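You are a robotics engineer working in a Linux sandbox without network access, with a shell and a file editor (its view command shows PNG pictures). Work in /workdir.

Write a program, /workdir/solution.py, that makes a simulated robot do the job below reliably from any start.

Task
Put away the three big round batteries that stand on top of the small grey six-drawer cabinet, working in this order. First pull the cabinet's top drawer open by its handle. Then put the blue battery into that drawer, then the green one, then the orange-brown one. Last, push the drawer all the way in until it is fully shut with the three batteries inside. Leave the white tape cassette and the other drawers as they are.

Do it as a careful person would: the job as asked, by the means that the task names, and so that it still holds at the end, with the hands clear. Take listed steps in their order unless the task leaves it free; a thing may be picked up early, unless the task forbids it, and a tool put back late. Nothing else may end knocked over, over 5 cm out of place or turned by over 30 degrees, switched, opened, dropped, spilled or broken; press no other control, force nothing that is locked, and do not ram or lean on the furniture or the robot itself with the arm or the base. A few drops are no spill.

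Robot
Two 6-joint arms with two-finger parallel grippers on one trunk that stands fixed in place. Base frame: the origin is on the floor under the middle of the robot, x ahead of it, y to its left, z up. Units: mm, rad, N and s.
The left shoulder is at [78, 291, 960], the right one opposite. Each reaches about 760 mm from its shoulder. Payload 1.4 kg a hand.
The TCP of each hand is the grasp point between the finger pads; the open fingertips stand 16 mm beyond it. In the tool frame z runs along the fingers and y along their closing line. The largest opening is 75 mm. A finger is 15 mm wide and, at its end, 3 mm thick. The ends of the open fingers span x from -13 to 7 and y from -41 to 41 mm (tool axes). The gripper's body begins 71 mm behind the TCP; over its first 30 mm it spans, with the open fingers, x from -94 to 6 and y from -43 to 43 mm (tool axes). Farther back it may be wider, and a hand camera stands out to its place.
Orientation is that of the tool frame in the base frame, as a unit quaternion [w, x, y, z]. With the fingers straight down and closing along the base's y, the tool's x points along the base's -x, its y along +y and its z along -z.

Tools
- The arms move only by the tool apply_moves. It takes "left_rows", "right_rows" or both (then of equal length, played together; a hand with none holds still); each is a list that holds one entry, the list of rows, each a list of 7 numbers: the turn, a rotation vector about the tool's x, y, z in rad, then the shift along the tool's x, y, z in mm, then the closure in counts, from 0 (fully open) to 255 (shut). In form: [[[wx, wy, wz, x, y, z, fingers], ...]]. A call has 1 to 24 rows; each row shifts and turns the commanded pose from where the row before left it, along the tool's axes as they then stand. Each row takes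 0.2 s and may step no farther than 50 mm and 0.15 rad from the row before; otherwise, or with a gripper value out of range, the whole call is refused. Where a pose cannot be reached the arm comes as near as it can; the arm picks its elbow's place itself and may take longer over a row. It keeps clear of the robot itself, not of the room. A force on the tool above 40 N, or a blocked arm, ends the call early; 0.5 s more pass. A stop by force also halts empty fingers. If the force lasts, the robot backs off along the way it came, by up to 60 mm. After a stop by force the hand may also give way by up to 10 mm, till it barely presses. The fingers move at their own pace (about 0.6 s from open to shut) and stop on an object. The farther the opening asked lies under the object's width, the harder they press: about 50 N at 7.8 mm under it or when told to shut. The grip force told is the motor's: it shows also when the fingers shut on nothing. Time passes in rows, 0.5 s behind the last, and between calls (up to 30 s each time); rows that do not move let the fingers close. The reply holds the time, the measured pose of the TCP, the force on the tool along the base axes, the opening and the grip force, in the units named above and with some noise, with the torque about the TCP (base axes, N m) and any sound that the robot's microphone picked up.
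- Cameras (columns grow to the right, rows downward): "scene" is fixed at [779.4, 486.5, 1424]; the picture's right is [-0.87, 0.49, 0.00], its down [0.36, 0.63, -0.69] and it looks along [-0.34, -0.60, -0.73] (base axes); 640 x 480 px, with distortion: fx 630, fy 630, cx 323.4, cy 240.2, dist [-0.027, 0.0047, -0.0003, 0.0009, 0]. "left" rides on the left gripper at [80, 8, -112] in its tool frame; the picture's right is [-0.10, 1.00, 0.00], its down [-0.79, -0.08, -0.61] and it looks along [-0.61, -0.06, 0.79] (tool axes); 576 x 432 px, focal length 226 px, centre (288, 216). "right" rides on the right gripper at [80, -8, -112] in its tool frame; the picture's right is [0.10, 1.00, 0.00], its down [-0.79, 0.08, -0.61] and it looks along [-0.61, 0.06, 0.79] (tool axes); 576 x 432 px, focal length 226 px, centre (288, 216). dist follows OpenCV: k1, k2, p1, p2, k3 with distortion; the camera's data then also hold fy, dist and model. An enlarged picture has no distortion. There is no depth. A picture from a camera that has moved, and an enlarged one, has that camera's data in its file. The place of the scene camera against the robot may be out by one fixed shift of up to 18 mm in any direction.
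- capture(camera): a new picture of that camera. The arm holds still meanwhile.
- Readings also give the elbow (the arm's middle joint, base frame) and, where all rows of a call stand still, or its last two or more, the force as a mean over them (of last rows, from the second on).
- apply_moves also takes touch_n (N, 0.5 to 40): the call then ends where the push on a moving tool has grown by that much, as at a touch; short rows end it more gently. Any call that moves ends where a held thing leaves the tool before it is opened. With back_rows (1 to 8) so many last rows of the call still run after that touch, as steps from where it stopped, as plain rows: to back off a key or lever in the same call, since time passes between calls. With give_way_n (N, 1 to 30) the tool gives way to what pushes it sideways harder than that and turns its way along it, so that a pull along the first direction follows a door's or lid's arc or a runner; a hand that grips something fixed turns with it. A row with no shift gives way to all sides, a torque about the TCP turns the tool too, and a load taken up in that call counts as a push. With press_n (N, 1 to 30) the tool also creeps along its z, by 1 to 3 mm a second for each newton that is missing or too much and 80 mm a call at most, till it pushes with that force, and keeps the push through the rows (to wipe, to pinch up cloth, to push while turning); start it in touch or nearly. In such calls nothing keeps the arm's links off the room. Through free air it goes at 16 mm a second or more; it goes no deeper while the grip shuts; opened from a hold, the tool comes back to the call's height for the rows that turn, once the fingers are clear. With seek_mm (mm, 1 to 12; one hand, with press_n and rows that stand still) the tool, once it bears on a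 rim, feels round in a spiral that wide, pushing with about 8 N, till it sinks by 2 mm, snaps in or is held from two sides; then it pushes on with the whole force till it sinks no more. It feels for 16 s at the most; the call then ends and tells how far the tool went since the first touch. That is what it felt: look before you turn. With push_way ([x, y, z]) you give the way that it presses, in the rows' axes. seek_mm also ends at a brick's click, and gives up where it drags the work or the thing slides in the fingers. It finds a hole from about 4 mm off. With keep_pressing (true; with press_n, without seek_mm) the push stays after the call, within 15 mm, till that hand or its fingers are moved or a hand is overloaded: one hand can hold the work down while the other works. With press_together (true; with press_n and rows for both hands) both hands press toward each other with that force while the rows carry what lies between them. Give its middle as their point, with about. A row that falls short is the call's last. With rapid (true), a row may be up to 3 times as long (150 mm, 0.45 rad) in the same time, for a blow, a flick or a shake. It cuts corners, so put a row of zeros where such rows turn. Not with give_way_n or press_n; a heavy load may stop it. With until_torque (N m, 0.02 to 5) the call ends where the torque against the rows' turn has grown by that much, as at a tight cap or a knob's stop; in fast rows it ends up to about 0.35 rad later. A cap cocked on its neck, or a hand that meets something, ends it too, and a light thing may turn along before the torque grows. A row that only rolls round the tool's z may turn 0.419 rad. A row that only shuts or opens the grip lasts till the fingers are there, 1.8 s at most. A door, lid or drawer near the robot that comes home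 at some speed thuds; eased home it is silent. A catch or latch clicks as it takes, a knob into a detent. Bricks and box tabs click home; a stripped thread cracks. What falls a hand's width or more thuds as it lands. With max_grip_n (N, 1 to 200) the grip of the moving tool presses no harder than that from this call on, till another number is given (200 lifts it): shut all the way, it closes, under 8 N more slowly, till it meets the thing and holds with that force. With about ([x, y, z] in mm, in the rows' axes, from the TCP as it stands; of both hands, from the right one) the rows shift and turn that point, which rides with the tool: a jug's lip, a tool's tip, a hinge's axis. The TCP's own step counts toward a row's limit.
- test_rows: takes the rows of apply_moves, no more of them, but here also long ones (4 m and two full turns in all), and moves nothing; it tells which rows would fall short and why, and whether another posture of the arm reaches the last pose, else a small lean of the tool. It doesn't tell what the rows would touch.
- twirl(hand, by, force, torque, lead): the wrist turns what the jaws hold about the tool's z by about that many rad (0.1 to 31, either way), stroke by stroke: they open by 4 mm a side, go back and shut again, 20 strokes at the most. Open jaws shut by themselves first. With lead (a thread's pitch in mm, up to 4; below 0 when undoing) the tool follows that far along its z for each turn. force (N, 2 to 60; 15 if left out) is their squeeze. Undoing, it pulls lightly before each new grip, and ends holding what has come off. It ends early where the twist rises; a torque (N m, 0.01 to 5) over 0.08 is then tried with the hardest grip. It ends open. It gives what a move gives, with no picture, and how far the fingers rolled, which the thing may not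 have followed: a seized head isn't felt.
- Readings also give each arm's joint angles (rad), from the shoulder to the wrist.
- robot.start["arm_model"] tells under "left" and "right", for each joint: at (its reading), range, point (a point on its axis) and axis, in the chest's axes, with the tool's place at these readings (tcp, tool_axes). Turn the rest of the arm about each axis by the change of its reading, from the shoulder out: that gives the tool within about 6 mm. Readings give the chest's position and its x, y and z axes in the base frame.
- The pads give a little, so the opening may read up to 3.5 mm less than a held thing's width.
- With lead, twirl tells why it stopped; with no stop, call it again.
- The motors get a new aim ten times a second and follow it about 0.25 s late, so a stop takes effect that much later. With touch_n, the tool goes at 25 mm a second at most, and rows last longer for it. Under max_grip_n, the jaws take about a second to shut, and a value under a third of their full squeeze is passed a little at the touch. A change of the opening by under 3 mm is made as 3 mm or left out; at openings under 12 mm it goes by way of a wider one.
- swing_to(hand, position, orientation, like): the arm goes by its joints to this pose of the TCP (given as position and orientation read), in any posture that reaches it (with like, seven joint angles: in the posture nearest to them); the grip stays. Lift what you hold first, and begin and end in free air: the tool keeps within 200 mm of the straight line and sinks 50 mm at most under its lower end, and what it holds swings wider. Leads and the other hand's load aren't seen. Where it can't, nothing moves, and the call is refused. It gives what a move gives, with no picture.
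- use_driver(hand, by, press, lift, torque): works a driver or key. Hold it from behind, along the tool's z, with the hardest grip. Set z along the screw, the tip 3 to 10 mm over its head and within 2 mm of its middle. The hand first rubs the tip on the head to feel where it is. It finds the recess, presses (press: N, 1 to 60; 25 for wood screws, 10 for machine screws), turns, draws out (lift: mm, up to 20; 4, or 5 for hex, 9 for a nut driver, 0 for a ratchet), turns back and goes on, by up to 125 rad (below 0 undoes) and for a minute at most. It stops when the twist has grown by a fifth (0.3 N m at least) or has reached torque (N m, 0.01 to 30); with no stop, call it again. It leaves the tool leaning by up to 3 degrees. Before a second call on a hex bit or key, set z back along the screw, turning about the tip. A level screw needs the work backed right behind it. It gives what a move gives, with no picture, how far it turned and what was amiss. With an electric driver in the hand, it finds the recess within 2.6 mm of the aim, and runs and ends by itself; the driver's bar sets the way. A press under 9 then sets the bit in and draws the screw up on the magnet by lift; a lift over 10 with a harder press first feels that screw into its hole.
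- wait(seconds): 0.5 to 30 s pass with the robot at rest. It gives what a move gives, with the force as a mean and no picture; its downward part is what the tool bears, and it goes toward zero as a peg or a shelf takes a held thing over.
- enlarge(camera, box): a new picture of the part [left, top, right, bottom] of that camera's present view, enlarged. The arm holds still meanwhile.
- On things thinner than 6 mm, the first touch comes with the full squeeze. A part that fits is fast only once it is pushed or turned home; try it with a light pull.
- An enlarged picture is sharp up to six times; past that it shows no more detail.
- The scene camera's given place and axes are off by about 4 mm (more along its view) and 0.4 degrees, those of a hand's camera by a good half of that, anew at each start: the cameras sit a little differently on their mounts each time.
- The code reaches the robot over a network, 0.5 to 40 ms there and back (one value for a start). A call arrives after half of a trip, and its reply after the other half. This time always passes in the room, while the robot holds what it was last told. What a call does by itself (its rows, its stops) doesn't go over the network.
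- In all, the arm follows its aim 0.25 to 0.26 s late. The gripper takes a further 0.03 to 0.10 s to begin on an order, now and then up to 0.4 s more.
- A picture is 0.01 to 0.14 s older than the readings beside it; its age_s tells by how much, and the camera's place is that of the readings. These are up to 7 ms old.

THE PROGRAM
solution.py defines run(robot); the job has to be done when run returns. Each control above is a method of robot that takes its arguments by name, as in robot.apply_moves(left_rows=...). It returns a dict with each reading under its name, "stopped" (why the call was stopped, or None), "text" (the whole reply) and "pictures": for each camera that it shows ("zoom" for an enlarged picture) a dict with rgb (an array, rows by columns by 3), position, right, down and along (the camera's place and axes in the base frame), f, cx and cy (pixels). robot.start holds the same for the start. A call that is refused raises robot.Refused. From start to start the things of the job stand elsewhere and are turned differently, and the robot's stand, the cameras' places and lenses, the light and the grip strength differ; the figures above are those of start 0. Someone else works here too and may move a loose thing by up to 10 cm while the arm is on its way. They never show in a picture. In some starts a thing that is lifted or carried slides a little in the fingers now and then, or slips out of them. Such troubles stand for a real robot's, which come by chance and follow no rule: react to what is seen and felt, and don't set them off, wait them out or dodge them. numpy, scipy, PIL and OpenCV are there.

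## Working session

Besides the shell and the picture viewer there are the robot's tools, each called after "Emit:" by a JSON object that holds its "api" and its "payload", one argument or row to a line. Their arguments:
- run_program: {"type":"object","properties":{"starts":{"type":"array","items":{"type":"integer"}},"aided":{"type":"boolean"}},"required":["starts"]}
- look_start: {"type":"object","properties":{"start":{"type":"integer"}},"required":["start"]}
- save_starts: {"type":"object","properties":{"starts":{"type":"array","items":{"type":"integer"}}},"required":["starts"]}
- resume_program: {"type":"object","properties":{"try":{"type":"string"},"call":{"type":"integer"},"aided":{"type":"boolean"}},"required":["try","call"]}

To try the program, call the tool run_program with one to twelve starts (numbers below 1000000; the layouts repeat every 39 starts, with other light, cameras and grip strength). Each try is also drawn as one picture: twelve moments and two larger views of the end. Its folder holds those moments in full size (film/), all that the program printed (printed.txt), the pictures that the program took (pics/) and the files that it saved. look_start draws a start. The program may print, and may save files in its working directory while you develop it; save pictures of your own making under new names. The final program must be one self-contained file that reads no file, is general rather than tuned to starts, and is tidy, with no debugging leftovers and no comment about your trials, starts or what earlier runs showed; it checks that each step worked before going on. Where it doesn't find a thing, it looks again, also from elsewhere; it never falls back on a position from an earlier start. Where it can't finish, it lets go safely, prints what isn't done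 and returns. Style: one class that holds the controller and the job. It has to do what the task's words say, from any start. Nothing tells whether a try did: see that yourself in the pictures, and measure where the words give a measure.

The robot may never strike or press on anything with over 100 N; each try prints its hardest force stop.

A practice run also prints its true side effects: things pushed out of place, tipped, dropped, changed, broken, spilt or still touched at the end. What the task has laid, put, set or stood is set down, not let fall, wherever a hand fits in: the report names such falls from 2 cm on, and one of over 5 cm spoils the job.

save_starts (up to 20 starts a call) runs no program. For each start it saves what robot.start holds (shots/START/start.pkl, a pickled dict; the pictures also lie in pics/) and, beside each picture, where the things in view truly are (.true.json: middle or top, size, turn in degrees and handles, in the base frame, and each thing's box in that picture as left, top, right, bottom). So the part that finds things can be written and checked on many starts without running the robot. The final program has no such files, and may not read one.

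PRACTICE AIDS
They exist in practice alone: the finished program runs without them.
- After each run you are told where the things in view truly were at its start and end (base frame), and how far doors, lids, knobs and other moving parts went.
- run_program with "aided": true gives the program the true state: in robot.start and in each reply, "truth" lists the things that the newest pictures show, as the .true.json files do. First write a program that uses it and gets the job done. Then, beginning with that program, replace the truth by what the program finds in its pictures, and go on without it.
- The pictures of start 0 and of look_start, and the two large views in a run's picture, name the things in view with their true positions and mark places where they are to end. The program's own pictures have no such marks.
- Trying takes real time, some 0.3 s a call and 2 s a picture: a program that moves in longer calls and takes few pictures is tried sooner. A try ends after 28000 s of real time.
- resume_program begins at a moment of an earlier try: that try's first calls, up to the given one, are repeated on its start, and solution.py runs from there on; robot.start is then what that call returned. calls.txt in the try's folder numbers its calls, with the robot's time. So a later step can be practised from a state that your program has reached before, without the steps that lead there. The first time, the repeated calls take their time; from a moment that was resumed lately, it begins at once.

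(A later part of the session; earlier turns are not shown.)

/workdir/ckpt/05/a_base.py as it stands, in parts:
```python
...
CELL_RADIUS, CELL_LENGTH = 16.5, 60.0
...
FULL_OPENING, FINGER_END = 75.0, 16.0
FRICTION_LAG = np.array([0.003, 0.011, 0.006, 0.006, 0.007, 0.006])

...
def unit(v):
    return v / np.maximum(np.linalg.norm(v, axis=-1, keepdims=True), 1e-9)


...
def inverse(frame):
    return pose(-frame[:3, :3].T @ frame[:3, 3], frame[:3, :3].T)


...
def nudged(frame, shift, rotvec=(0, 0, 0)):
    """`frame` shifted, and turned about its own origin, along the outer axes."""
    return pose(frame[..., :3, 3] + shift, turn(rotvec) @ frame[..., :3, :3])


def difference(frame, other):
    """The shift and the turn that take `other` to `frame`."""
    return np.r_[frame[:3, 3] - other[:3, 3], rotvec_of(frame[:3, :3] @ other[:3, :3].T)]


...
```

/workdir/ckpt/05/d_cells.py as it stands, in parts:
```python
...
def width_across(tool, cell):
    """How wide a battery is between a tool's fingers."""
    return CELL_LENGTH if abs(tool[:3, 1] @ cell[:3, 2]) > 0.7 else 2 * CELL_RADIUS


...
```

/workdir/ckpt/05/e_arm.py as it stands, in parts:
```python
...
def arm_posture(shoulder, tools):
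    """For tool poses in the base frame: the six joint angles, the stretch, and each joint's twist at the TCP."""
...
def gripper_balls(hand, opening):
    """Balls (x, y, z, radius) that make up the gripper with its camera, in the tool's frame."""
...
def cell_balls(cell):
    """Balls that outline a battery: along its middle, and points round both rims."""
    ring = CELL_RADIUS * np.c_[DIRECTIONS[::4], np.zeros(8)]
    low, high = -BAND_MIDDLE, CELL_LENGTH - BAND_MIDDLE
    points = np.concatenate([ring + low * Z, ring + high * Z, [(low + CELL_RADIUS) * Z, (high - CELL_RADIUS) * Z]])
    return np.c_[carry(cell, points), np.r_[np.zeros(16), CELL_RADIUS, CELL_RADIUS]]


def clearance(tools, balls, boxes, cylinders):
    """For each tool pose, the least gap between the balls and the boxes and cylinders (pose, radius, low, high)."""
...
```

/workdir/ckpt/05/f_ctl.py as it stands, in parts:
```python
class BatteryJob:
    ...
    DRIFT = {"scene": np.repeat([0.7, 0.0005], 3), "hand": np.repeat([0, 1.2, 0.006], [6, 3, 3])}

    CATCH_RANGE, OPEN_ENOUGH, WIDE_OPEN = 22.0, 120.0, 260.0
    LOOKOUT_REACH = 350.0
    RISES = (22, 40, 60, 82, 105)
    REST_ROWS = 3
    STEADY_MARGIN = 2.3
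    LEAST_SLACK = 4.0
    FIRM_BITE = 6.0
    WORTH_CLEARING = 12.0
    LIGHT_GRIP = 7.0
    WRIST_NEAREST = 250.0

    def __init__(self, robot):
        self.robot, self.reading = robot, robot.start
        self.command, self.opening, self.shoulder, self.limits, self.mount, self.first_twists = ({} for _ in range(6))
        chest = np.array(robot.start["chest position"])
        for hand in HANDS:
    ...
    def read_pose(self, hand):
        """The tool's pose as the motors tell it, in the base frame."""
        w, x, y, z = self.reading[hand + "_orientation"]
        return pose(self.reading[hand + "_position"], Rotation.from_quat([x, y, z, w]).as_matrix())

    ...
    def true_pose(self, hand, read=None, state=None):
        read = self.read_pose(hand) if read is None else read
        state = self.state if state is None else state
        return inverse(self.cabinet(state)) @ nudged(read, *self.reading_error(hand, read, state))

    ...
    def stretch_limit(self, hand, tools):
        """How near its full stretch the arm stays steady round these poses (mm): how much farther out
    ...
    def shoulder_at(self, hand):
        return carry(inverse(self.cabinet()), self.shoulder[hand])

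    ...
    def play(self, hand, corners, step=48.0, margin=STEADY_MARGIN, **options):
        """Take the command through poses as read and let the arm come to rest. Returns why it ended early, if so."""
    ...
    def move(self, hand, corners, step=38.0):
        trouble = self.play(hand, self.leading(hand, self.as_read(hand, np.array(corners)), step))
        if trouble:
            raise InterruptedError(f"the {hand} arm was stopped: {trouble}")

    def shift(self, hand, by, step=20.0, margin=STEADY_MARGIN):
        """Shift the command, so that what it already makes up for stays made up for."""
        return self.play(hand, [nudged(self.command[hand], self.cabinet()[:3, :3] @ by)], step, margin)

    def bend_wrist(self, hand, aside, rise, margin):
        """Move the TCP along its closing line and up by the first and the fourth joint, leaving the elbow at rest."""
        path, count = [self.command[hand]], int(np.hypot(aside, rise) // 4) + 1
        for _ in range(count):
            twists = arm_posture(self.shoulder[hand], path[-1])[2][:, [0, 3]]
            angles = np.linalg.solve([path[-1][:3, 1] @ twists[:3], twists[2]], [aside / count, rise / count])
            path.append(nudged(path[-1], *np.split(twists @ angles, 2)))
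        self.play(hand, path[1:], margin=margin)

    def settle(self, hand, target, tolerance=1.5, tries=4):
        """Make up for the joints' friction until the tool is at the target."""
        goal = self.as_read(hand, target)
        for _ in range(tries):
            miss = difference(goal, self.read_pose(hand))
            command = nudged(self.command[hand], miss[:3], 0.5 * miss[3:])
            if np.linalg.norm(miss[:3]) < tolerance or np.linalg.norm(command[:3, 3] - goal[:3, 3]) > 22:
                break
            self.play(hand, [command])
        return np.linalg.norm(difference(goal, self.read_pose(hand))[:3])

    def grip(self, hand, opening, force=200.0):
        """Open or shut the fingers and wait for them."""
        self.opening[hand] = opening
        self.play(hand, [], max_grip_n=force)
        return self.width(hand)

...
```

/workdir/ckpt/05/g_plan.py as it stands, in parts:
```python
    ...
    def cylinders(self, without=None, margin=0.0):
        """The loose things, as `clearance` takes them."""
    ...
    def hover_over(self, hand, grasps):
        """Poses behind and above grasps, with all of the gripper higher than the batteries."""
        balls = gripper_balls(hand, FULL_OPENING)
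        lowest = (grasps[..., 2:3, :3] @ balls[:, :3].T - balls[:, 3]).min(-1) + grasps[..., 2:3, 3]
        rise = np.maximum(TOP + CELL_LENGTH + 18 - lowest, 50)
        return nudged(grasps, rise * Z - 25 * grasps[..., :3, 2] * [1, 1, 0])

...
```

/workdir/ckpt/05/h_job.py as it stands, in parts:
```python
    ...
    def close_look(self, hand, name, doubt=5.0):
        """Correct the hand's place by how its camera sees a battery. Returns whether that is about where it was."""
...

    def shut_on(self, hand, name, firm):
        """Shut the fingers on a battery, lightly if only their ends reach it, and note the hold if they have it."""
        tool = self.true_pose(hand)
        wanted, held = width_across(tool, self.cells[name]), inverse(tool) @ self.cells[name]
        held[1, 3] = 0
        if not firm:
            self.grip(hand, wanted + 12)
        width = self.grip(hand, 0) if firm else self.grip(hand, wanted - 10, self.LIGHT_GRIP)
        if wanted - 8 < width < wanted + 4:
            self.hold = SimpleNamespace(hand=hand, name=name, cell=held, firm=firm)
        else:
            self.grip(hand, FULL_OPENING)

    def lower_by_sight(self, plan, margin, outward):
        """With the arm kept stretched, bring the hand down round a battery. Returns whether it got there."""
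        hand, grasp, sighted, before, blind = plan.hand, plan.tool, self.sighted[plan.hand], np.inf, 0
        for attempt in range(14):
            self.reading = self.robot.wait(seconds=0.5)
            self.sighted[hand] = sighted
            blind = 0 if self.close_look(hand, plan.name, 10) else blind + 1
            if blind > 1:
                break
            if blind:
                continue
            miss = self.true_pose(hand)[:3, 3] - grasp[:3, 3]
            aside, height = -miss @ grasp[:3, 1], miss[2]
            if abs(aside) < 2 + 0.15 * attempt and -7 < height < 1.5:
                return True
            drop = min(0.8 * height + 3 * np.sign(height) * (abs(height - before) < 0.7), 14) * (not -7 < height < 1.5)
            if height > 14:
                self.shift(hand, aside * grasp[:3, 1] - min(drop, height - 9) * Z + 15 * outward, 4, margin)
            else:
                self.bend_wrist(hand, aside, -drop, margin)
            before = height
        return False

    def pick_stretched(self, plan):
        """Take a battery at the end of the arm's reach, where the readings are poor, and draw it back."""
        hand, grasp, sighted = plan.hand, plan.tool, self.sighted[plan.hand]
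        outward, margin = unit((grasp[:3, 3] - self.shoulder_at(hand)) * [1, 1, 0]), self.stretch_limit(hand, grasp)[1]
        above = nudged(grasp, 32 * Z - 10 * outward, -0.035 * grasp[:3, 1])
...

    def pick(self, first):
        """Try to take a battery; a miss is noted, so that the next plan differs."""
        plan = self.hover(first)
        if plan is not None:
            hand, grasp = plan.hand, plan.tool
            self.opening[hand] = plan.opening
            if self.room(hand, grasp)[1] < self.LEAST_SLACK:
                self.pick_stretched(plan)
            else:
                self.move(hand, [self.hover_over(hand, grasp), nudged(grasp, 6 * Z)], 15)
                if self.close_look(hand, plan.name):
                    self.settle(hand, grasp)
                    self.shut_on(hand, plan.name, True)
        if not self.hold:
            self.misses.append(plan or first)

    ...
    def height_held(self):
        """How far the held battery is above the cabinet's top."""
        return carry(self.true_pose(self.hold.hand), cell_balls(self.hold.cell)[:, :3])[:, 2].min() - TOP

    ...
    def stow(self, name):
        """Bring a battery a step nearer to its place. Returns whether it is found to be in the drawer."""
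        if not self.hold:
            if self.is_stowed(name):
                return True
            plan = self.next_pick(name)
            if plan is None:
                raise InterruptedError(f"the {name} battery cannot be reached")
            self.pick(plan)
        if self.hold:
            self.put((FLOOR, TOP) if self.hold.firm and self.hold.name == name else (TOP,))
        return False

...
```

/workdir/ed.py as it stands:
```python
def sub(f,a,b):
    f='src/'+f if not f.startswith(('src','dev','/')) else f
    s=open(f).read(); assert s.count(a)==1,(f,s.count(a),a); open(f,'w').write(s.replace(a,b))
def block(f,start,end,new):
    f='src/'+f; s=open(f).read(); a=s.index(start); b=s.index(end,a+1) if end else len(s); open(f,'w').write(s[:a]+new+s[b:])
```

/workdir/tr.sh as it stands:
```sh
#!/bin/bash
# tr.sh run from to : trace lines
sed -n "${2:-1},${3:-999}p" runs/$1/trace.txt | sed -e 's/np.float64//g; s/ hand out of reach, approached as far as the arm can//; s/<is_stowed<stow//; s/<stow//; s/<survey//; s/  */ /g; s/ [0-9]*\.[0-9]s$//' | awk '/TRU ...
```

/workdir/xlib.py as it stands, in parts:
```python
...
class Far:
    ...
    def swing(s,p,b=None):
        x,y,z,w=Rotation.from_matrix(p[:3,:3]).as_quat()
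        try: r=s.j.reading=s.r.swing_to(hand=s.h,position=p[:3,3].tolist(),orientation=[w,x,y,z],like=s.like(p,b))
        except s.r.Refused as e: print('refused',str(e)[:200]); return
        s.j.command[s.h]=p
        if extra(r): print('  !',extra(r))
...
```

View /workdir/runs/045_start43/film.png

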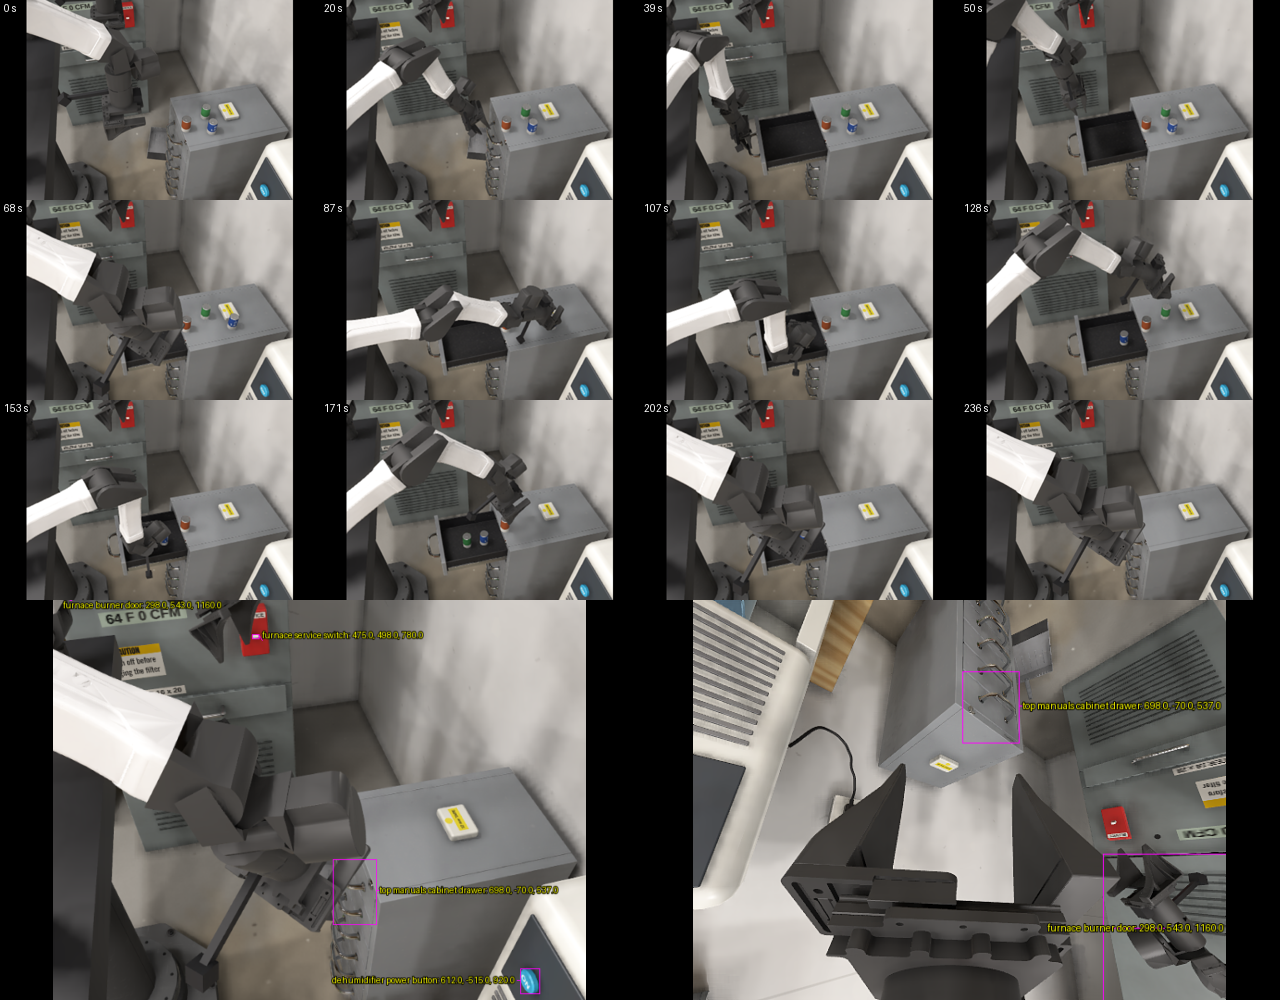

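```bash
cd /workdir; W=190 ./tr.sh 041_start40 | grep -vE "calibrate|park|travel" | sed -n 20,75p
```

```text
31 45.2 r 5 shift<leave_handle<open_drawer [-292.5 4.4 637.9] F [ 2 1 -2] w 30.4
32 47.3 r 8 shift<leave_handle<open_drawer [-219.1 -0.2 747.4] F [-1 1 -3] w 30.4
 > measure_slide 248.0
 > note_things b[ 208.5 -127.5 649.9] g[ 40.8 2.5 650. ] o[ 51.7 89.1 650. ] cass [279.3 -46. 640. ]
 > plan_pick right [ 195.5 -130. 681.2] az 11 tilt 70 bite 2 open 75 room 0 lim [2.6] b m51
47 61.7 r 4 move<hover<pick [ 171.3 -135.7 752.6] F [-7 -1 3] w 74.9
 > note_things b[ 209.8 -127.1 650. ] g?[ 40.8 2.5 650. ] o[ 50.7 86.8 650.1] cass [279. -46. 640.]
 > close_look True [ 173.4 -136.4 750.9] az 11 tilt 70 s [ 2.5 0.5 -1.5]
 > plan_pick right [ 195.6 -129.8 681.2] az 11 tilt 70 bite 1 open 75 room 0 lim [3.9] b m47
51 64.3 r 7 move<pick_stretched<pick [ 186.1 -133.4 715.2] F [-8 -2 3] w 74.9
52 67.3 r 12 shift<pick_stretched<pick [ 210.3 -129.2 716.8] F [-8 -1 4] w 74.9
 > close_look True [ 211.5 -129. 716.8] az 11 tilt 72 s [ 3.6 0.7 -1.6]
55 70.4 r 7 shift<lower_by_sight<pick_stretched<pick [ 208.1 -127.7 703.2] F [-12 -2 7] w 74.9
 > close_look True [ 207.1 -128.3 701.2] az 11 tilt 72 s [ 3.5 0.3 -1.4]
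58 73.2 r 6 shift<lower_by_sight<pick_stretched<pick [ 203.4 -128.3 688. ] F [-1 0 1] w 74.9
 > close_look True [ 203.2 -128.6 687.8] az 11 tilt 72 s [ 3.3 0. -1.5]
61 75.8 r 5 bend_wrist<lower_by_sight<pick_stretched<pick [ 200.4 -128.8 682.9] F [-2 0 2] w 74.9
 > close_look True [ 200.2 -128.2 682.8] az 11 tilt 71 s [ 3.2 0.5 -1.6]
64 78.2 r 4 bend_wrist<lower_by_sight<pick_stretched<pick [ 200.9 -127.9 684.1] F [-8 -2 4] w 74.9
 > close_look True [ 200.8 -127.8 684.6] az 11 tilt 71 s [ 3.1 0.6 -1.3]
67 80.6 r 4 bend_wrist<lower_by_sight<pick_stretched<pick [ 199.1 -128.6 681.2] F [-7 -1 4] w 74.9
 > close_look True [ 198.9 -128.2 681.3] az 11 tilt 70 s [ 3. 1. -1.3]
70 83.2 r 4 grip<shut_on<pick_stretched<pick [ 199.2 -128.5 681.3] F [-1 0 2] w 44.9
71 85.5 r 4 grip<shut_on<pick_stretched<pick [ 197.7 -129.1 678.5] F [-6 -1 3] w 30.7
 TRUTH 71 {'slide': 248.6, 'cells': [(211, -124, 650, 1), (41, 2, 650, 0), (52, 89, 650, 0)]}
72 88.1 r 14 bend_wrist<pick_stretched<pick [ 208.9 -126.5 698.9] F [2 0 0] w 23.8 stopped in row 10 (right hand): the held thing left the tool; the commanded pose is now the measured one
 TRUTH 72 {'slide': 248.6, 'cells': [(214, -123, 650, 0), (41, 2, 650, 0), (52, 89, 650, 0)]}
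73 91.4 r 14 shift<pick_stretched<pick [ 175.1 -130.8 711.2] F [ 6 1 -4] w 23.8
 > still_held False
 > note_things b[ 213.6 -124.2 649.9] g[ 40.6 2.4 650. ] o[ 51.7 88.8 650. ] cass [279.1 -46. 640. ]
 > plan_pick right [ 195.1 -127.8 681.2] az 11 tilt 70 bite -4 open 75 room -0 lim [2.5] b m30
82 104.4 r 4 move<hover<pick [ 169.5 -133.7 749.6] F [-7 0 3] w 74.9
 > note_things b[ 215.5 -122.6 650.1] g?[ 40.6 2.4 650. ] o[ 50.7 86.8 650.1] cass [281.1 -46.7 640. ]
 > close_look True [ 173. -133.3 748.1] az 11 tilt 69 s [ 3.5 0.9 -1.7]
 > plan_pick right [ 195.2 -126.6 681.4] az 11 tilt 70 bite -6 open 75 room -0 lim [4.5] b m23
86 107.1 r 7 move<pick_stretched<pick [ 184.6 -129.5 712.4] F [-7 -1 4] w 74.9
87 110.0 r 12 shift<pick_stretched<pick [ 210.3 -125.3 715.6] F [-8 -1 4] w 74.9
 > close_look True [ 211.4 -125.3 715.7] az 11 tilt 72 s [ 4.5 0.9 -1.6]
90 113.0 r 7 shift<lower_by_sight<pick_stretched<pick [ 207. -124.8 701.8] F [-3 -1 4] w 74.9
 > close_look True [ 207.2 -124.6 701.8] az 11 tilt 72 s [ 4.7 1.1 -1.5]
93 115.9 r 6 shift<lower_by_sight<pick_stretched<pick [ 203.8 -124.5 689.3] F [-6 -1 5] w 74.9
 > close_look True [ 203.4 -125.1 688.8] az 11 tilt 72 s [ 4.4 0.5 -1.4]
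96 118.5 r 5 bend_wrist<lower_by_sight<pick_stretched<pick [ 198.9 -125.8 680. ] F [0 0 1] w 74.9
 > close_look True [ 198.2 -125.8 679.8] az 11 tilt 70 s [ 3.7 0.5 -1.7]
99 121.1 r 4 grip<shut_on<pick_stretched<pick [ 197.2 -126. 677.5] F [ 5 1 -1] w 44.9
100 123.4 r 4 grip<shut_on<pick_stretched<pick [ 197.7 -126.1 678.5] F [4 0 0] w 30.7
 TRUTH 100 {'slide': 248.6, 'cells': [(213, -121, 650, 0), (41, 2, 650, 0), (52, 89, 650, 0)]}
101 127.1 r 14 bend_wrist<pick_stretched<pick [ 215.5 -121.9 715. ] F [ 2 -1 -1] w 23.1 stopped in row 14 (right hand): the held thing left the tool; the commanded pose is now the measured o
 TRUTH 101 {'slide': 248.6, 'cells': [(225, -117, 650, 0), (41, 2, 650, 0), (52, 89, 650, 0)]}
102 130.4 r 14 shift<pick_stretched<pick [ 182.8 -126. 725.4] F [ 7 1 -3] w 23.1
 > still_held False
 > note_things b[ 223.7 -118.1 650. ] g[ 40.4 2.1 650. ] o[ 51.6 88. 650. ] cass [279.1 -46. 640. ]
 > plan_pick None
 > note_things b[ 223.7 -118.4 649.9] g[ 40.2 2.2 650. ] o[ 51.6 88.7 650. ] cass [279.1 -46. 640. ]
 > plan_pick None
 > note_things b[ 223.9 -118.3 649.9] g[ 40.3 2.1 649.9] o[ 51.5 89. 650. ] cass [279.1 -46. 640. ]
```

```bash
cd /workdir && grep -h "grip<shut_on" runs/0{3,4}*/trace.txt | awk '{for(i=1;i<=NF;i++) if($i=="w") print ($5 ~ /stretched/ ? "S":"N"), $(i+1)}' | awk '$2<40' | sort | uniq -c | tr '\n' ';'; echo; cat runs/043*/printed.txt | cut -c1-150 | head -40
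```

```text
      2 N 30.1;      4 N 30.2;      3 N 30.3;      1 N 30.4;      5 N 30.5;      1 N 30.6;      1 N 30.7;      2 N 30.8;      3 N 30.9;      3 N 31.1;      2 N 31.2;      1 N 31.3;      3 N 31.4;      1 N 31.6;      2 N 31.7;      3 N 31.8;      2 N 31.9;      4 N 32.0;      2 N 32.1;      6 N 32.2;      3 N 32.3;      3 N 32.5;      1 N 32.6;      1 S 23.0;      1 S 30.1;      3 S 30.2;      1 S 30.6;      2 S 30.7;      2 S 30.8;      2 S 30.9;      1 S 31.6;
True bite   0.6 depth  2.0 lat  0.0 | w 28.0 28.0 f 0.1 shut 2.9,2.1 t0 lift 0.0,0.0 t0
True bite   0.1 depth -2.5 lat  0.3 | w 27.0 27.0 f 0.1 shut 1.3,0.6 t0 lift 0.0,0.0 t0
True bite  -7.2 depth  5.1 lat -0.0 | w 27.0 27.0 f 0.0 shut 0.0,0.0 t0 lift 0.0,0.0 t0
True bite   2.9 depth  0.6 lat -0.5 | w 27.0 27.0 f 0.0 shut 6.9,-1.5 t0 lift 0.0,0.0 t0
True bite   1.4 depth -3.2 lat -0.3 | w 27.0 27.0 f 0.1 shut 3.7,-1.4 t0 lift 0.0,0.0 t0
True bite  -2.3 depth  0.1 lat  0.4 | w 27.0 27.0 f 0.6 shut 0.9,-0.4 t0 lift 0.0,0.0 t0
True bite   2.2 depth -2.6 lat -0.0 | w 27.0 27.0 f 0.0 shut 3.7,-1.4 t0 lift 0.0,0.0 t0
True bite  -5.1 depth 10.2 lat  0.9 | w 27.0 27.0 f 0.0 shut 0.0,0.0 t0 lift 0.0,0.0 t0
True bite  -7.0 depth  8.2 lat -0.1 | w 27.2 27.0 f 0.1 shut 0.6,-1.3 t0 lift 0.0,0.0 t0
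True bite -10.6 depth  9.8 lat -0.5 | w 28.0 28.0 f 0.1 shut 0.0,0.0 t0 lift 0.0,0.0 t0
True bite  -4.2 depth 13.7 lat  0.7 | w 27.5 27.0 f 1.8 shut -0.3,-0.9 t0 lift 0.0,0.0 t0
True bite  -8.2 depth 13.8 lat -0.9 | w 28.0 28.0 f 0.0 shut 0.2,-2.2 t0 lift 0.0,0.0 t0
True bite  -7.8 depth  9.6 lat  0.1 | w 27.2 27.0 f 0.0 shut 0.0,0.0 t0 lift 0.0,0.0 t0
True bite  -6.8 depth  1.7 lat -0.2 | w 27.0 27.0 f 0.0 shut 0.0,0.0 t0 lift 0.0,0.0 t0
True bite   0.1 depth  3.7 lat -0.4 | w 30.7 30.7 f 5.6 shut 3.8,-1.4 t1 lift -14.9,0.0 t0
True bite  -1.0 depth -0.0 lat -0.2 | w 30.7 30.7 f 5.1 shut 0.3,-2.2 t0 lift -12.6,0.0 t0
True bite  -5.4 depth  2.7 lat  0.1 | w 30.7 30.7 f 4.8 shut 0.0,0.0 t0 lift -7.6,2.0 t9
True bite   2.9 depth  0.8 lat  0.0 | w 30.7 30.7 f 5.4 shut 0.6,-1.3 t0 lift -13.9,0.0 t0
True bite   0.2 depth  1.1 lat  0.1 | w 30.7 30.7 f 6.4 shut 0.0,0.0 t0 lift -13.9,0.0 t0
False bite  -2.9 depth -0.8 lat -0.2 | w 30.8 30.8 f 5.6 shut -0.5,4.4 t0 lift -9.5,0.0 t0
True bite  -0.1 depth  3.3 lat  0.4 | w 30.6 30.6 f 5.7 shut 1.9,-0.7 t1 lift -13.9,0.0 t0
True bite  -2.6 depth  2.7 lat -0.1 | w 30.6 30.6 f 4.6 shut -0.3,-0.9 t1 lift -13.0,0.0 t1
True bite  -7.8 depth  6.2 lat  0.5 | w 26.7 26.7 f 0.2 shut 0.6,-1.3 t0 lift 0.0,0.0 t0
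True bite   4.9 depth -3.1 lat  0.3 | w 26.7 26.7 f 0.1 shut 0.0,0.0 t0 lift 0.0,0.0 t0
True bite  -0.7 depth  0.3 lat  0.3 | w 30.6 30.6 f 5.5 shut -0.3,-0.9 t0 lift -12.6,0.0 t1
True bite  -3.6 depth  0.1 lat -0.1 | w 26.7 26.7 f 0.1 shut 2.2,0.3 t0 lift 0.0,0.0 t0
True bite   1.7 depth -2.8 lat -0.1 | w 30.6 30.6 f 5.2 shut 0.3,-2.2 t1 lift -12.6,0.0 t0
True bite  -2.3 depth  5.6 lat -0.4 | w 30.6 30.6 f 4.2 shut 0.6,-1.3 t1 lift -14.9,0.0 t0
True bite  -6.6 depth  8.5 lat  0.2 | w 28.5 28.5 f 0.1 shut 2.1,-2.9 t0 lift 0.0,0.0 t0
True bite -10.4 depth  8.9 lat -0.2 | w 26.5 26.5 f 0.2 shut 0.0,0.0 t0 lift 0.0,0.0 t0
True bite  -3.9 depth 11.8 lat  0.1 | w 30.6 30.6 f 5.9 shut 2.2,0.3 t1 lift -10.8,0.0 t1
True bite  -7.4 depth 13.6 lat -0.3 | w 26.9 26.9 f 0.0 shut 2.1,-2.9 t0 lift 0.0,0.0 t0
True bite  -9.7 depth 12.9 lat -0.2 | w 26.9 26.9 f 0.1 shut 0.6,-1.3 t0 lift 0.0,0.0 t0
True bite  -7.3 depth  5.4 lat  0.1 | w 26.9 26.9 f 0.6 shut -0.3,-0.9 t1 lift 0.0,0.0 t0
```

```bash
cd /workdir && cat > /tmp/e.py <<'EOF'
from ed import *
block('f_ctl.py','    def bend_wrist(','    def settle(','''    def swing(self, hand, joint, aside, rise, margin):
        """Move the TCP along its closing line and up by the first joint and one more, leaving the elbow at rest."""
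        path, count = [self.command[hand]], int(np.hypot(aside, rise) // 4) + 1
        for _ in range(count):
            twists = arm_posture(self.shoulder[hand], path[-1])[2][:, [0, joint]]
            angles = np.linalg.solve([path[-1][:3, 1] @ twists[:3], twists[2]], [aside / count, rise / count])
            path.append(nudged(path[-1], *np.split(twists @ angles, 2)))
        self.play(hand, path[1:], margin=margin)

    def take_up_play(self, hand, margin):
        """Raise the shoulder's command till the arm just follows; else the hand would dip as the elbow bends."""
        height = self.read_pose(hand)[2, 3]
        for _ in range(12):
            self.swing(hand, SHOULDER, 0, 3.9, margin)
            if self.read_pose(hand)[2, 3] > height + 1.5:
                break

''')
sub('a_base.py','FRICTION_LAG =','SHOULDER, WRIST = 1, 3\nFRICTION_LAG =')
sub('f_ctl.py','    FIRM_BITE = 6.0\n','    FIRM_BITE = 9.5\n')
block('h_job.py','    def shut_on(','    def pick(self','''    def shut_on(self, hand, name, firm):
        """Shut the fingers on a battery, lightly if only their ends reach it, and note the hold if they have it."""
        tool = self.true_pose(hand)
        wanted, held = width_across(tool, self.cells[name]), inverse(tool) @ self.cells[name]
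        held[1, 3] = 0
        if not firm:
            self.grip(hand, wanted + 12)
        width = self.grip(hand, 0) if firm else self.grip(hand, wanted - 6, self.LIGHT_GRIP)
        if abs(width - wanted) < 4.5 and self.reading[hand + "_finger_force"] > self.LIGHT_GRIP / 3:
            self.hold = SimpleNamespace(hand=hand, name=name, cell=held, firm=firm)
        else:
            self.grip(hand, wanted + 25)

    def lower_by_sight(self, plan, margin, outward):
        """With the arm kept stretched, bring the hand down round a battery. Returns whether it got there."""
        hand, grasp, sighted = plan.hand, plan.tool, self.sighted[plan.hand]
        before, blind, braced = np.inf, 0, False
        for attempt in range(14):
            self.reading = self.robot.wait(seconds=0.5)
            self.sighted[hand] = sighted
            blind = 0 if self.close_look(hand, plan.name, 10) else blind + 1
            if blind > 1:
                break
            if blind:
                continue
            miss = self.true_pose(hand)[:3, 3] - grasp[:3, 3]
            aside, height = -miss @ grasp[:3, 1], miss[2]
            drop = min(0.8 * height + 3 * np.sign(height) * (abs(height - before) < 0.7), 14) * (not -5 < height < 1.5)
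            if height > 12 and not braced:
                self.shift(hand, aside * grasp[:3, 1] - min(drop, height - 6) * Z + 15 * outward, 4, margin)
            elif not braced:
                self.take_up_play(hand, margin)
                braced = True
            elif drop or abs(aside) > 2 + 0.15 * attempt:
                self.swing(hand, WRIST, aside, -drop, margin)
            else:
                return True
            before = height
        return False

    def draw_nearer(self, outward):
        """Slide a lightly held battery over the top toward the shoulder, as far as the way is free, and let go."""
        hand, name = self.hold.hand, self.hold.name
        balls = np.concatenate([gripper_balls(hand, FULL_OPENING), cell_balls(self.hold.cell)])
        steps = np.arange(8, 49, 4)[:, None] * (0.1 * Z - outward)
        free = clearance(nudged(self.true_pose(hand), steps), balls, [], self.cylinders(name)) > 6
        if not self.shift(hand, steps[max(np.cumprod(free).sum() - 1, 0)], 3):
            self.swing(hand, WRIST, 0, -max(self.height_held(), 0), self.STEADY_MARGIN)
        self.cells[name], self.hold = self.true_pose(hand) @ self.hold.cell, None
        self.grip(hand, 2 * CELL_RADIUS + 25)

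    def pick_stretched(self, plan):
        """Take a battery at the end of the arm's reach, where the readings are poor, or else draw it nearer."""
        hand, grasp, sighted = plan.hand, plan.tool, self.sighted[plan.hand]
        outward, margin = unit((grasp[:3, 3] - self.shoulder_at(hand)) * [1, 1, 0]), self.stretch_limit(hand, grasp)[1]
        above = nudged(grasp, 32 * Z - 10 * outward, -0.04 * grasp[:3, 1])
        self.move(hand, [self.hover_over(hand, grasp), above], 15)
        self.shift(hand, 60 * outward, margin=margin)
        if self.lower_by_sight(plan, margin, outward):
            bite = plan.bite + difference(self.true_pose(hand), grasp)[:3] @ outward
            self.shut_on(hand, plan.name, bite > self.FIRM_BITE + 1.5)
        if self.hold and not self.hold.firm:
            self.draw_nearer(outward)
        self.take_up_play(hand, margin)
        self.shift(hand, 30 * Z - 10 * outward, 6)
        self.sighted[hand] = sighted

''')
sub('h_job.py',"cell=held, firm=firm)\n        else:\n            self.grip(hand, wanted + 25)","cell=held, firm=firm)\n        else:\n            self.grip(hand, min(wanted + 25, FULL_OPENING))")
sub('h_job.py',"if self.hold.firm and self.hold.name == name else","if self.hold.name == name else")
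EOF
python3 /tmp/e.py && ./build.sh dev
```

```text
(no output)
```

Emit:
{"api": "run_program", "payload": {
  "starts": [40,55,10,6],
  "aided": true
}}

```text
start 40: the program ran to its end; ended at 243 s after 191 calls; force stops 0; side effects: none; picture: runs/046_start40/film.png
truly, at the start (base frame, mm): top manuals cabinet drawer middle [698.0, -70.0, 537.0], slid to 0.0 (shut 0.0, open 315.0); d cell middle [789.0, -197.0, 650.0], turned 92.0 degrees; d cell middle [621.0, -68.0, 650.0], turned 101.0 degrees; d cell middle [632.0, 19.0, 650.0], turned 133.0 degrees; dehumidifier power button middle [612.0, -515.0, 920.0], slid to -0.0 (shut 0.0, open 4.0)
truly, at the end (base frame, mm): top manuals cabinet drawer middle [698.0, -70.0, 537.0], slid to 0.0 (shut 0.0, open 315.0); d cell middle [801.0, -146.0, 531.0], turned 85.0 degrees; d cell middle [767.0, -25.0, 545.0], turned 113.0 degrees; d cell middle [690.0, -30.0, 545.0], turned 68.0 degrees; dehumidifier power button middle [612.0, -515.0, 920.0], slid to -0.0 (shut 0.0, open 4.0); furnace burner door middle [298.0, 543.0, 1160.0], turned to 0.0 degrees (shut 0.0, open 100.0)
truly, parts that move: top manuals cabinet drawer slides from 0 (shut) to 315 (open) mm: 0 at the start, 0 to 248.4 on the way, 0 at the end; dehumidifier power button slides from 0 (shut) to 4 (open) mm: -0 at the start, -0 to -0 on the way, -0 at the end; furnace burner door turns from 0 (shut) to 100 (open) degrees: 0 at the start, 0 to 0 on the way, 0 at the end; second manuals cabinet drawer slides from 0 (shut) to 315 (open) mm: 0 at the start, 0 to 0 on the way, 0 at the end; third manuals cabinet drawer slides from 0 (shut) to 315 (open) mm: 0 at the start, 0 to 0 on the way, 0 at the end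; fourth manuals cabinet drawer slides from 0 (shut) to 315 (open) mm: 0 at the start, 0 to 0 on the way, 0 at the end; fifth manuals cabinet drawer slides from 0 (shut) to 315 (open) mm: 0 at the start, 0 to 0 on the way, 0 at the end; furnace service switch turns from 0 (shut) to 50 (open) degrees: 50 at the start, 50 to 50 on the way, 50 at the end
Done: open the top drawer.
An attempt was broken off: the right arm was stopped: stopped in row 14 (right hand): the held thing left the tool; the commanded pose is now the measured one.
Done: put the blue battery in.
Done: put the green battery in.
Done: put the orange-brown battery in.
Done: shut the drawer.

start 55: the program ran to its end; ended at 824 s after 671 calls; force stops 0; side effects: none; picture: runs/046_start55/film.png
truly, at the start (base frame, mm): top manuals cabinet drawer middle [648.0, -170.0, 537.0], slid to 0.0 (shut 0.0, open 315.0); d cell middle [716.0, -147.0, 650.0], turned 177.0 degrees; d cell middle [783.0, -166.0, 650.0], turned 167.0 degrees; d cell middle [770.0, -97.0, 650.0], turned 155.0 degrees; dehumidifier power button middle [562.0, -615.0, 920.0], slid to -0.0 (shut 0.0, open 4.0)
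truly, at the end (base frame, mm): top manuals cabinet drawer middle [427.0, -170.0, 537.0], slid to 220.6 (shut 0.0, open 315.0); d cell middle [479.0, -124.0, 545.0], turned -156.0 degrees; top manuals cabinet drawer inside top [500.0, -170.0, 516.0], turned -90.0 degrees; d cell middle [469.0, -179.0, 545.0], turned -137.0 degrees; d cell middle [783.0, -100.0, 650.0], turned 176.0 degrees; dehumidifier power button middle [562.0, -615.0, 920.0], slid to -0.0 (shut 0.0, open 4.0); furnace service switch middle [425.0, 398.0, 780.0], turned to 50.0 degrees (shut 0.0, open 50.0); furnace burner door middle [248.0, 443.0, 1160.0], turned to 0.0 degrees (shut 0.0, open 100.0)
truly, parts that move: top manuals cabinet drawer slides from 0 (shut) to 315 (open) mm: 0 at the start, 0 to 220.7 on the way, 220.6 at the end; dehumidifier power button slides from 0 (shut) to 4 (open) mm: -0 at the start, -0 to -0 on the way, -0 at the end; furnace burner door turns from 0 (shut) to 100 (open) degrees: 0 at the start, 0 to 0 on the way, 0 at the end; furnace service switch turns from 0 (shut) to 50 (open) degrees: 50 at the start, 50 to 50 on the way, 50 at the end; second manuals cabinet drawer slides from 0 (shut) to 315 (open) mm: 0 at the start, 0 to 0 on the way, 0 at the end; third manuals cabinet drawer slides from 0 (shut) to 315 (open) mm: 0 at the start, 0 to 0 on the way, 0 at the end; fourth manuals cabinet drawer slides from 0 (shut) to 315 (open) mm: 0 at the start, 0 to 0 on the way, 0 at the end; fifth manuals cabinet drawer slides from 0 (shut) to 315 (open) mm: 0 at the start, 0 to 0 on the way, 0 at the end
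Done: open the top drawer.
Done: put the blue battery in.
Done: put the green battery in.
Not done: put the orange-brown battery in; shut the drawer.

start 10: the program ran to its end; ended at 265 s after 209 calls; force stops 0; side effects: none; picture: runs/046_start10/film.png
truly, at the start (base frame, mm): top manuals cabinet drawer middle [698.0, 30.0, 537.0], slid to 0.0 (shut 0.0, open 315.0); d cell middle [705.0, 6.0, 650.0], turned 174.0 degrees; d cell middle [758.0, -67.0, 650.0], turned 51.0 degrees; d cell middle [634.0, 66.0, 650.0], turned -134.0 degrees; dehumidifier power button middle [612.0, -415.0, 920.0], slid to -0.0 (shut 0.0, open 4.0)
truly, at the end (base frame, mm): top manuals cabinet drawer middle [698.0, 30.0, 537.0], slid to 0.0 (shut 0.0, open 315.0); d cell middle [774.0, -16.0, 545.0], turned 171.0 degrees; d cell middle [690.0, 8.0, 545.0], turned 112.0 degrees; d cell middle [745.0, 69.0, 545.0], turned 170.0 degrees; dehumidifier power button middle [612.0, -415.0, 920.0], slid to -0.0 (shut 0.0, open 4.0); furnace service switch middle [475.0, 598.0, 780.0], turned to 50.0 degrees (shut 0.0, open 50.0); furnace burner door middle [298.0, 643.0, 1160.0], turned to 0.0 degrees (shut 0.0, open 100.0)
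truly, parts that move: top manuals cabinet drawer slides from 0 (shut) to 315 (open) mm: 0 at the start, 0 to 244.6 on the way, 0 at the end; dehumidifier power button slides from 0 (shut) to 4 (open) mm: -0 at the start, -0 to -0 on the way, -0 at the end; furnace burner door turns from 0 (shut) to 100 (open) degrees: 0 at the start, 0 to 0 on the way, 0 at the end; second manuals cabinet drawer slides from 0 (shut) to 315 (open) mm: 0 at the start, 0 to 0 on the way, 0 at the end; third manuals cabinet drawer slides from 0 (shut) to 315 (open) mm: 0 at the start, 0 to 0 on the way, 0 at the end; fourth manuals cabinet drawer slides from 0 (shut) to 315 (open) mm: 0 at the start, 0 to 0 on the way, 0 at the end; fifth manuals cabinet drawer slides from 0 (shut) to 315 (open) mm: 0 at the start, 0 to 0 on the way, 0 at the end; furnace service switch turns from 0 (shut) to 50 (open) degrees: 50 at the start, 50 to 50 on the way, 50 at the end
Done: open the top drawer.
Done: put the blue battery in.
Done: put the green battery in.
Done: put the orange-brown battery in.
Done: shut the drawer.

start 6: the program ran to its end; ended at 264 s after 206 calls; force stops 0; side effects: none; picture: runs/046_start6/film.png
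truly, at the start (base frame, mm): top manuals cabinet drawer middle [748.0, 30.0, 537.0], slid to 0.0 (shut 0.0, open 315.0); d cell middle [656.0, -28.0, 650.0], turned 150.0 degrees; d cell middle [727.0, -1.0, 650.0], turned -89.0 degrees; d cell middle [675.0, 150.0, 650.0], turned 21.0 degrees; dehumidifier power button middle [662.0, -415.0, 920.0], slid to -0.0 (shut 0.0, open 4.0)
truly, at the end (base frame, mm): top manuals cabinet drawer middle [747.0, 30.0, 537.0], slid to 0.3 (shut 0.0, open 315.0); d cell middle [762.0, 101.0, 545.0], turned 143.0 degrees; d cell middle [793.0, 21.0, 545.0], turned -34.0 degrees; d cell middle [727.0, -2.0, 545.0], turned 38.0 degrees; dehumidifier power button middle [662.0, -415.0, 920.0], slid to -0.0 (shut 0.0, open 4.0); furnace service switch middle [525.0, 598.0, 780.0], turned to 50.0 degrees (shut 0.0, open 50.0); furnace burner door middle [348.0, 643.0, 1160.0], turned to 0.0 degrees (shut 0.0, open 100.0); humidity dial middle [655.0, -620.0, 912.0], turned to 70.0 degrees (shut 0.0, open 140.0)
truly, parts that move: top manuals cabinet drawer slides from 0 (shut) to 315 (open) mm: 0 at the start, 0 to 240.9 on the way, 0.3 at the end; dehumidifier power button slides from 0 (shut) to 4 (open) mm: -0 at the start, -0 to -0 on the way, -0 at the end; furnace burner door turns from 0 (shut) to 100 (open) degrees: 0 at the start, 0 to 0 on the way, 0 at the end; second manuals cabinet drawer slides from 0 (shut) to 315 (open) mm: 0 at the start, 0 to 0 on the way, 0 at the end; third manuals cabinet drawer slides from 0 (shut) to 315 (open) mm: 0 at the start, 0 to 0 on the way, 0 at the end; fourth manuals cabinet drawer slides from 0 (shut) to 315 (open) mm: 0 at the start, 0 to 0 on the way, 0 at the end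; humidity dial turns from 0 (shut) to 140 (open) degrees: 70 at the start, 70 to 70 on the way, 70 at the end; fifth manuals cabinet drawer slides from 0 (shut) to 315 (open) mm: 0 at the start, 0 to 0 on the way, 0 at the end
Done: open the top drawer.
Done: put the blue battery in.
Done: put the green battery in.
Done: put the orange-brown battery in.
Done: shut the drawer.
```

```bash
cd /workdir && python3 chk.py 046 | cut -c1-600; W=170 ./tr.sh 046_start40 | grep -vE "calibrate|park|travel" | sed -n 28,78p
```

```text
046_start6 | OK | ['r54:32.2', 'l70b4S:31.0', 'r63b10:30.8', 'l38:32.0'] | weak0 F26 catch9/3 | 103:g moved (97, -31, 650)->(59, -14, 650)
046_start10 | OK | ['l63b10:31.2', 'r70b3S:30.8', 'r59:30.4', 'l38:30.4'] | weak1 F23 catch12/3 | 107:g moved (178, -96, 650)->(136, -109, 650)
046_start40 | OK | ['r70b-0S:31.7', 'r59:32.0', 'r38:32.0', 'l44:30.4'] | weak1 F16 catch15/4 | 72:b moved (208, -125, 650)->(161, -130, 650) | 99:move<put<stow stopped in row 14 (right hand): the held thing left the tool; the comm | 99:b tilt (-28, -76, 531, 90) | 99:still_held False
046_start55 | ?? 220.6 [(-51, 46, 545, 0), (-61, -9, 545, 0), (253, 70, 650, 0)] | ['r54:31.1', 'r70b4nS:30.8', 'r59:30.4', 'r70b2S:26.1', 'r70b-5S:25.9', 'r70b-6S:25.9', 'r70b-11S:25.9', 'r70b-11S:25.9', 'r70b-7S:25.9', 'r70b-11S:25.9', 'r70b-12S:25.9', 'r70b-7S:25.9', 'r70b-8S:25.9', 'r70b-9S:25.9', 'r70b-9S:27.2'] | weak2 F27 catch26/7 | 129:g moved (253, 3, 650)->(205, -6, 650)
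 > plan_pick right [ 195.5 -129.2 680.9] az 11 tilt 70 bite -0 open 75 room -0 lim [4.4] b m44
51 65.4 r 7 move<pick_stretched<pick [ 186.2 -132.7 715.1] F [-5 -1 3] w 74.9
52 68.4 r 12 shift<pick_stretched<pick [ 212.6 -129.2 718.1] F [-8 -1 3] w 74.9
 > close_look True [ 213.6 -129.2 718.1] az 11 tilt 73 s [ 4.1 0.8 -1.8]
55 71.4 r 7 shift<lower_by_sight<pick_stretched<pick [ 209.4 -126.6 705.6] F [-2 0 2] w 74.9
 > close_look True [ 209.7 -126.7 705.7] az 11 tilt 73 s [ 4.3 0.6 -1.6]
58 74.4 r 7 shift<lower_by_sight<pick_stretched<pick [ 202.9 -127.1 685.3] F [-6 -2 4] w 74.9
 > close_look True [ 202.7 -127.2 685.2] az 11 tilt 72 s [ 4. 0.4 -1.6]
61 76.8 r 4 swing<take_up_play<lower_by_sight<pick_stretched<pick [ 204. -127.3 687.7] F [0 0 1] w 74.9
 > close_look True [ 203.5 -127.1 687.5] az 11 tilt 73 s [ 3.7 0.4 -1.8]
64 79.4 r 5 swing<lower_by_sight<pick_stretched<pick [ 203.3 -126.9 686.8] F [-2 0 2] w 74.9
 > close_look True [ 203.6 -127. 687. ] az 11 tilt 72 s [ 4. 0.4 -1.6]
67 82.0 r 5 swing<lower_by_sight<pick_stretched<pick [ 200.1 -128.8 680.3] F [2 0 0] w 74.9
 > close_look True [ 199.4 -127.9 680.1] az 11 tilt 70 s [ 3.3 1.4 -1.7]
70 84.7 r 4 grip<shut_on<pick_stretched<pick [ 198.2 -128.3 678.4] F [-7 -2 3] w 44.9
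71 87.0 r 4 grip<shut_on<pick_stretched<pick [ 197.4 -128.5 675.8] F [-6 -1 2] w 31.7
 TRUTH 71 {'slide': 247.7, 'cells': [(208, -125, 650, 0), (41, 2, 650, 0), (52, 89, 650, 0)]}
72 91.9 r 22 shift<draw_nearer<pick_stretched<pick [ 148.8 -133.3 676.2] F [6 1 0] w 31.7
 TRUTH 72 {'slide': 247.7, 'cells': [(161, -130, 650, 0), (41, 2, 650, 0), (52, 89, 650, 0)]}
73 93.2 r 4 swing<draw_nearer<pick_stretched<pick [ 148.8 -133.3 676.2] F [6 1 0] w 31.7
74 94.8 r 4 grip<draw_nearer<pick_stretched<pick [ 146.5 -133.8 673.9] F [ 4 0 -4] w 57.8
75 96.1 r 4 swing<take_up_play<pick_stretched<pick [ 145.1 -133.6 671.6] F [ 2 0 -3] w 57.8
76 97.4 r 4 swing<take_up_play<pick_stretched<pick [ 145.8 -133.5 672.7] F [ 3 1 -5] w 57.8
77 98.8 r 4 swing<take_up_play<pick_stretched<pick [ 147.9 -133.1 677.9] F [ 5 0 -5] w 57.8
78 101.1 r 9 shift<pick_stretched<pick [ 139.2 -133.7 707.7] F [ 5 1 -3] w 57.8
 > note_things b[ 160.9 -130.7 649.9] g[ 40.7 2.2 649.9] o[ 51.7 88.5 650. ] cass [279.1 -45.6 640. ]
 > plan_pick right [ 160.9 -130.7 664.7] az 8 tilt 59 bite 16 open 75 room 13 lim [2.6] b m134
87 112.8 r 5 move<hover<pick [ 137.6 -134.2 725.6] F [-5 -1 2] w 74.6
 > note_things b[ 163.4 -129.3 649.4] g?[ 40.7 2.2 649.9] o[ 50.8 87. 650.1] cass [279. -45.9 640. ]
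 > close_look True [ 141.3 -134.2 723.9] az 8 tilt 59 s [ 3.5 0.7 -2. ]
 > plan_pick right [ 163.4 -129.3 664.2] az 8 tilt 59 bite 16 open 75 room 10 lim [4.6] b m133
91 116.2 r 10 move<pick [ 163.1 -129.5 672.4] F [-10 -2 4] w 74.6
 > close_look True [ 165. -128.9 671.7] az 8 tilt 59 s [ 5.5 1.3 -2.7]
93 117.7 r 4 settle<pick [ 163.6 -129.2 664.7] F [-4 -1 3] w 74.6
94 119.2 r 4 grip<shut_on<pick [ 163.8 -129.1 664.3] F [-1 0 2] w 32.0
 TRUTH 94 {'slide': 247.7, 'cells': [(161, -129, 650, 0), (41, 2, 650, 0), (52, 89, 650, 0)]}
95 121.3 r 8 shift<put [ 151. -131.3 666.7] F [ 7 1 -6] w 32.0
 TRUTH 95 {'slide': 247.7, 'cells': [(147, -131, 651, 3), (41, 2, 650, 0), (52, 89, 650, 0)]}
96 123.5 r 8 shift<put [ 150.7 -130.9 694.4] F [ 8 2 -5] w 32.0
 TRUTH 96 {'slide': 247.7, 'cells': [(146, -131, 678, 3), (41, 2, 650, 0), (52, 89, 650, 0)]}
 > still_held True [7.6 1.5 3. ] tilt -57.1
 > plan_carry [-53.9 41.5 560.7] az 30 tilt 57 via [ 16.2 -83. 687. ] cell [-56. 42. 546.2]
99 127.5 r 22 move<put [-12.6 -38.6 683.5] F [-1 -1 0] w 0.0 stopped in row 14 (right hand): the held thing left the tool; the commanded pose is now the measured one
 TRUTH 99 {'slide': 248.4, 'cells': [(-28, -76, 531, 90), (41, 2, 650, 0), (52, 89, 650, 0)]}
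 > still_held False
 > note_things b[-35.8 -74.2 532.4] L-3 g[ 40.3 2.3 650. ] o[ 51.9 88.8 650. ] cass [279.1 -45.7 640. ]
 > note_things b[-35.7 -74.6 532.4] L-4 g[ 40.3 1.6 649.9] o[ 51.5 88.4 650. ] cass [279.3 -45.6 640. ]
 > plan_pick right [ 40.3 1.6 664.7] az 18 tilt 38 bite 16 open 75 room 36 lim [2.4] g m142
111 141.5 r 5 move<hover<pick [ 27.2 -2.8 718.3] F [-4 -1 3] w 74.9
 > note_things b[-36.5 -74.3 532.5] L-3 g[ 43.1 3.8 648.8] o[ 53.7 91.8 649.1] cass [278.9 -46. 640. ]
 > close_look True [ 30.2 -2.9 715.9] az 18 tilt 38 s [ 1.6 0.7 -2.3]
```

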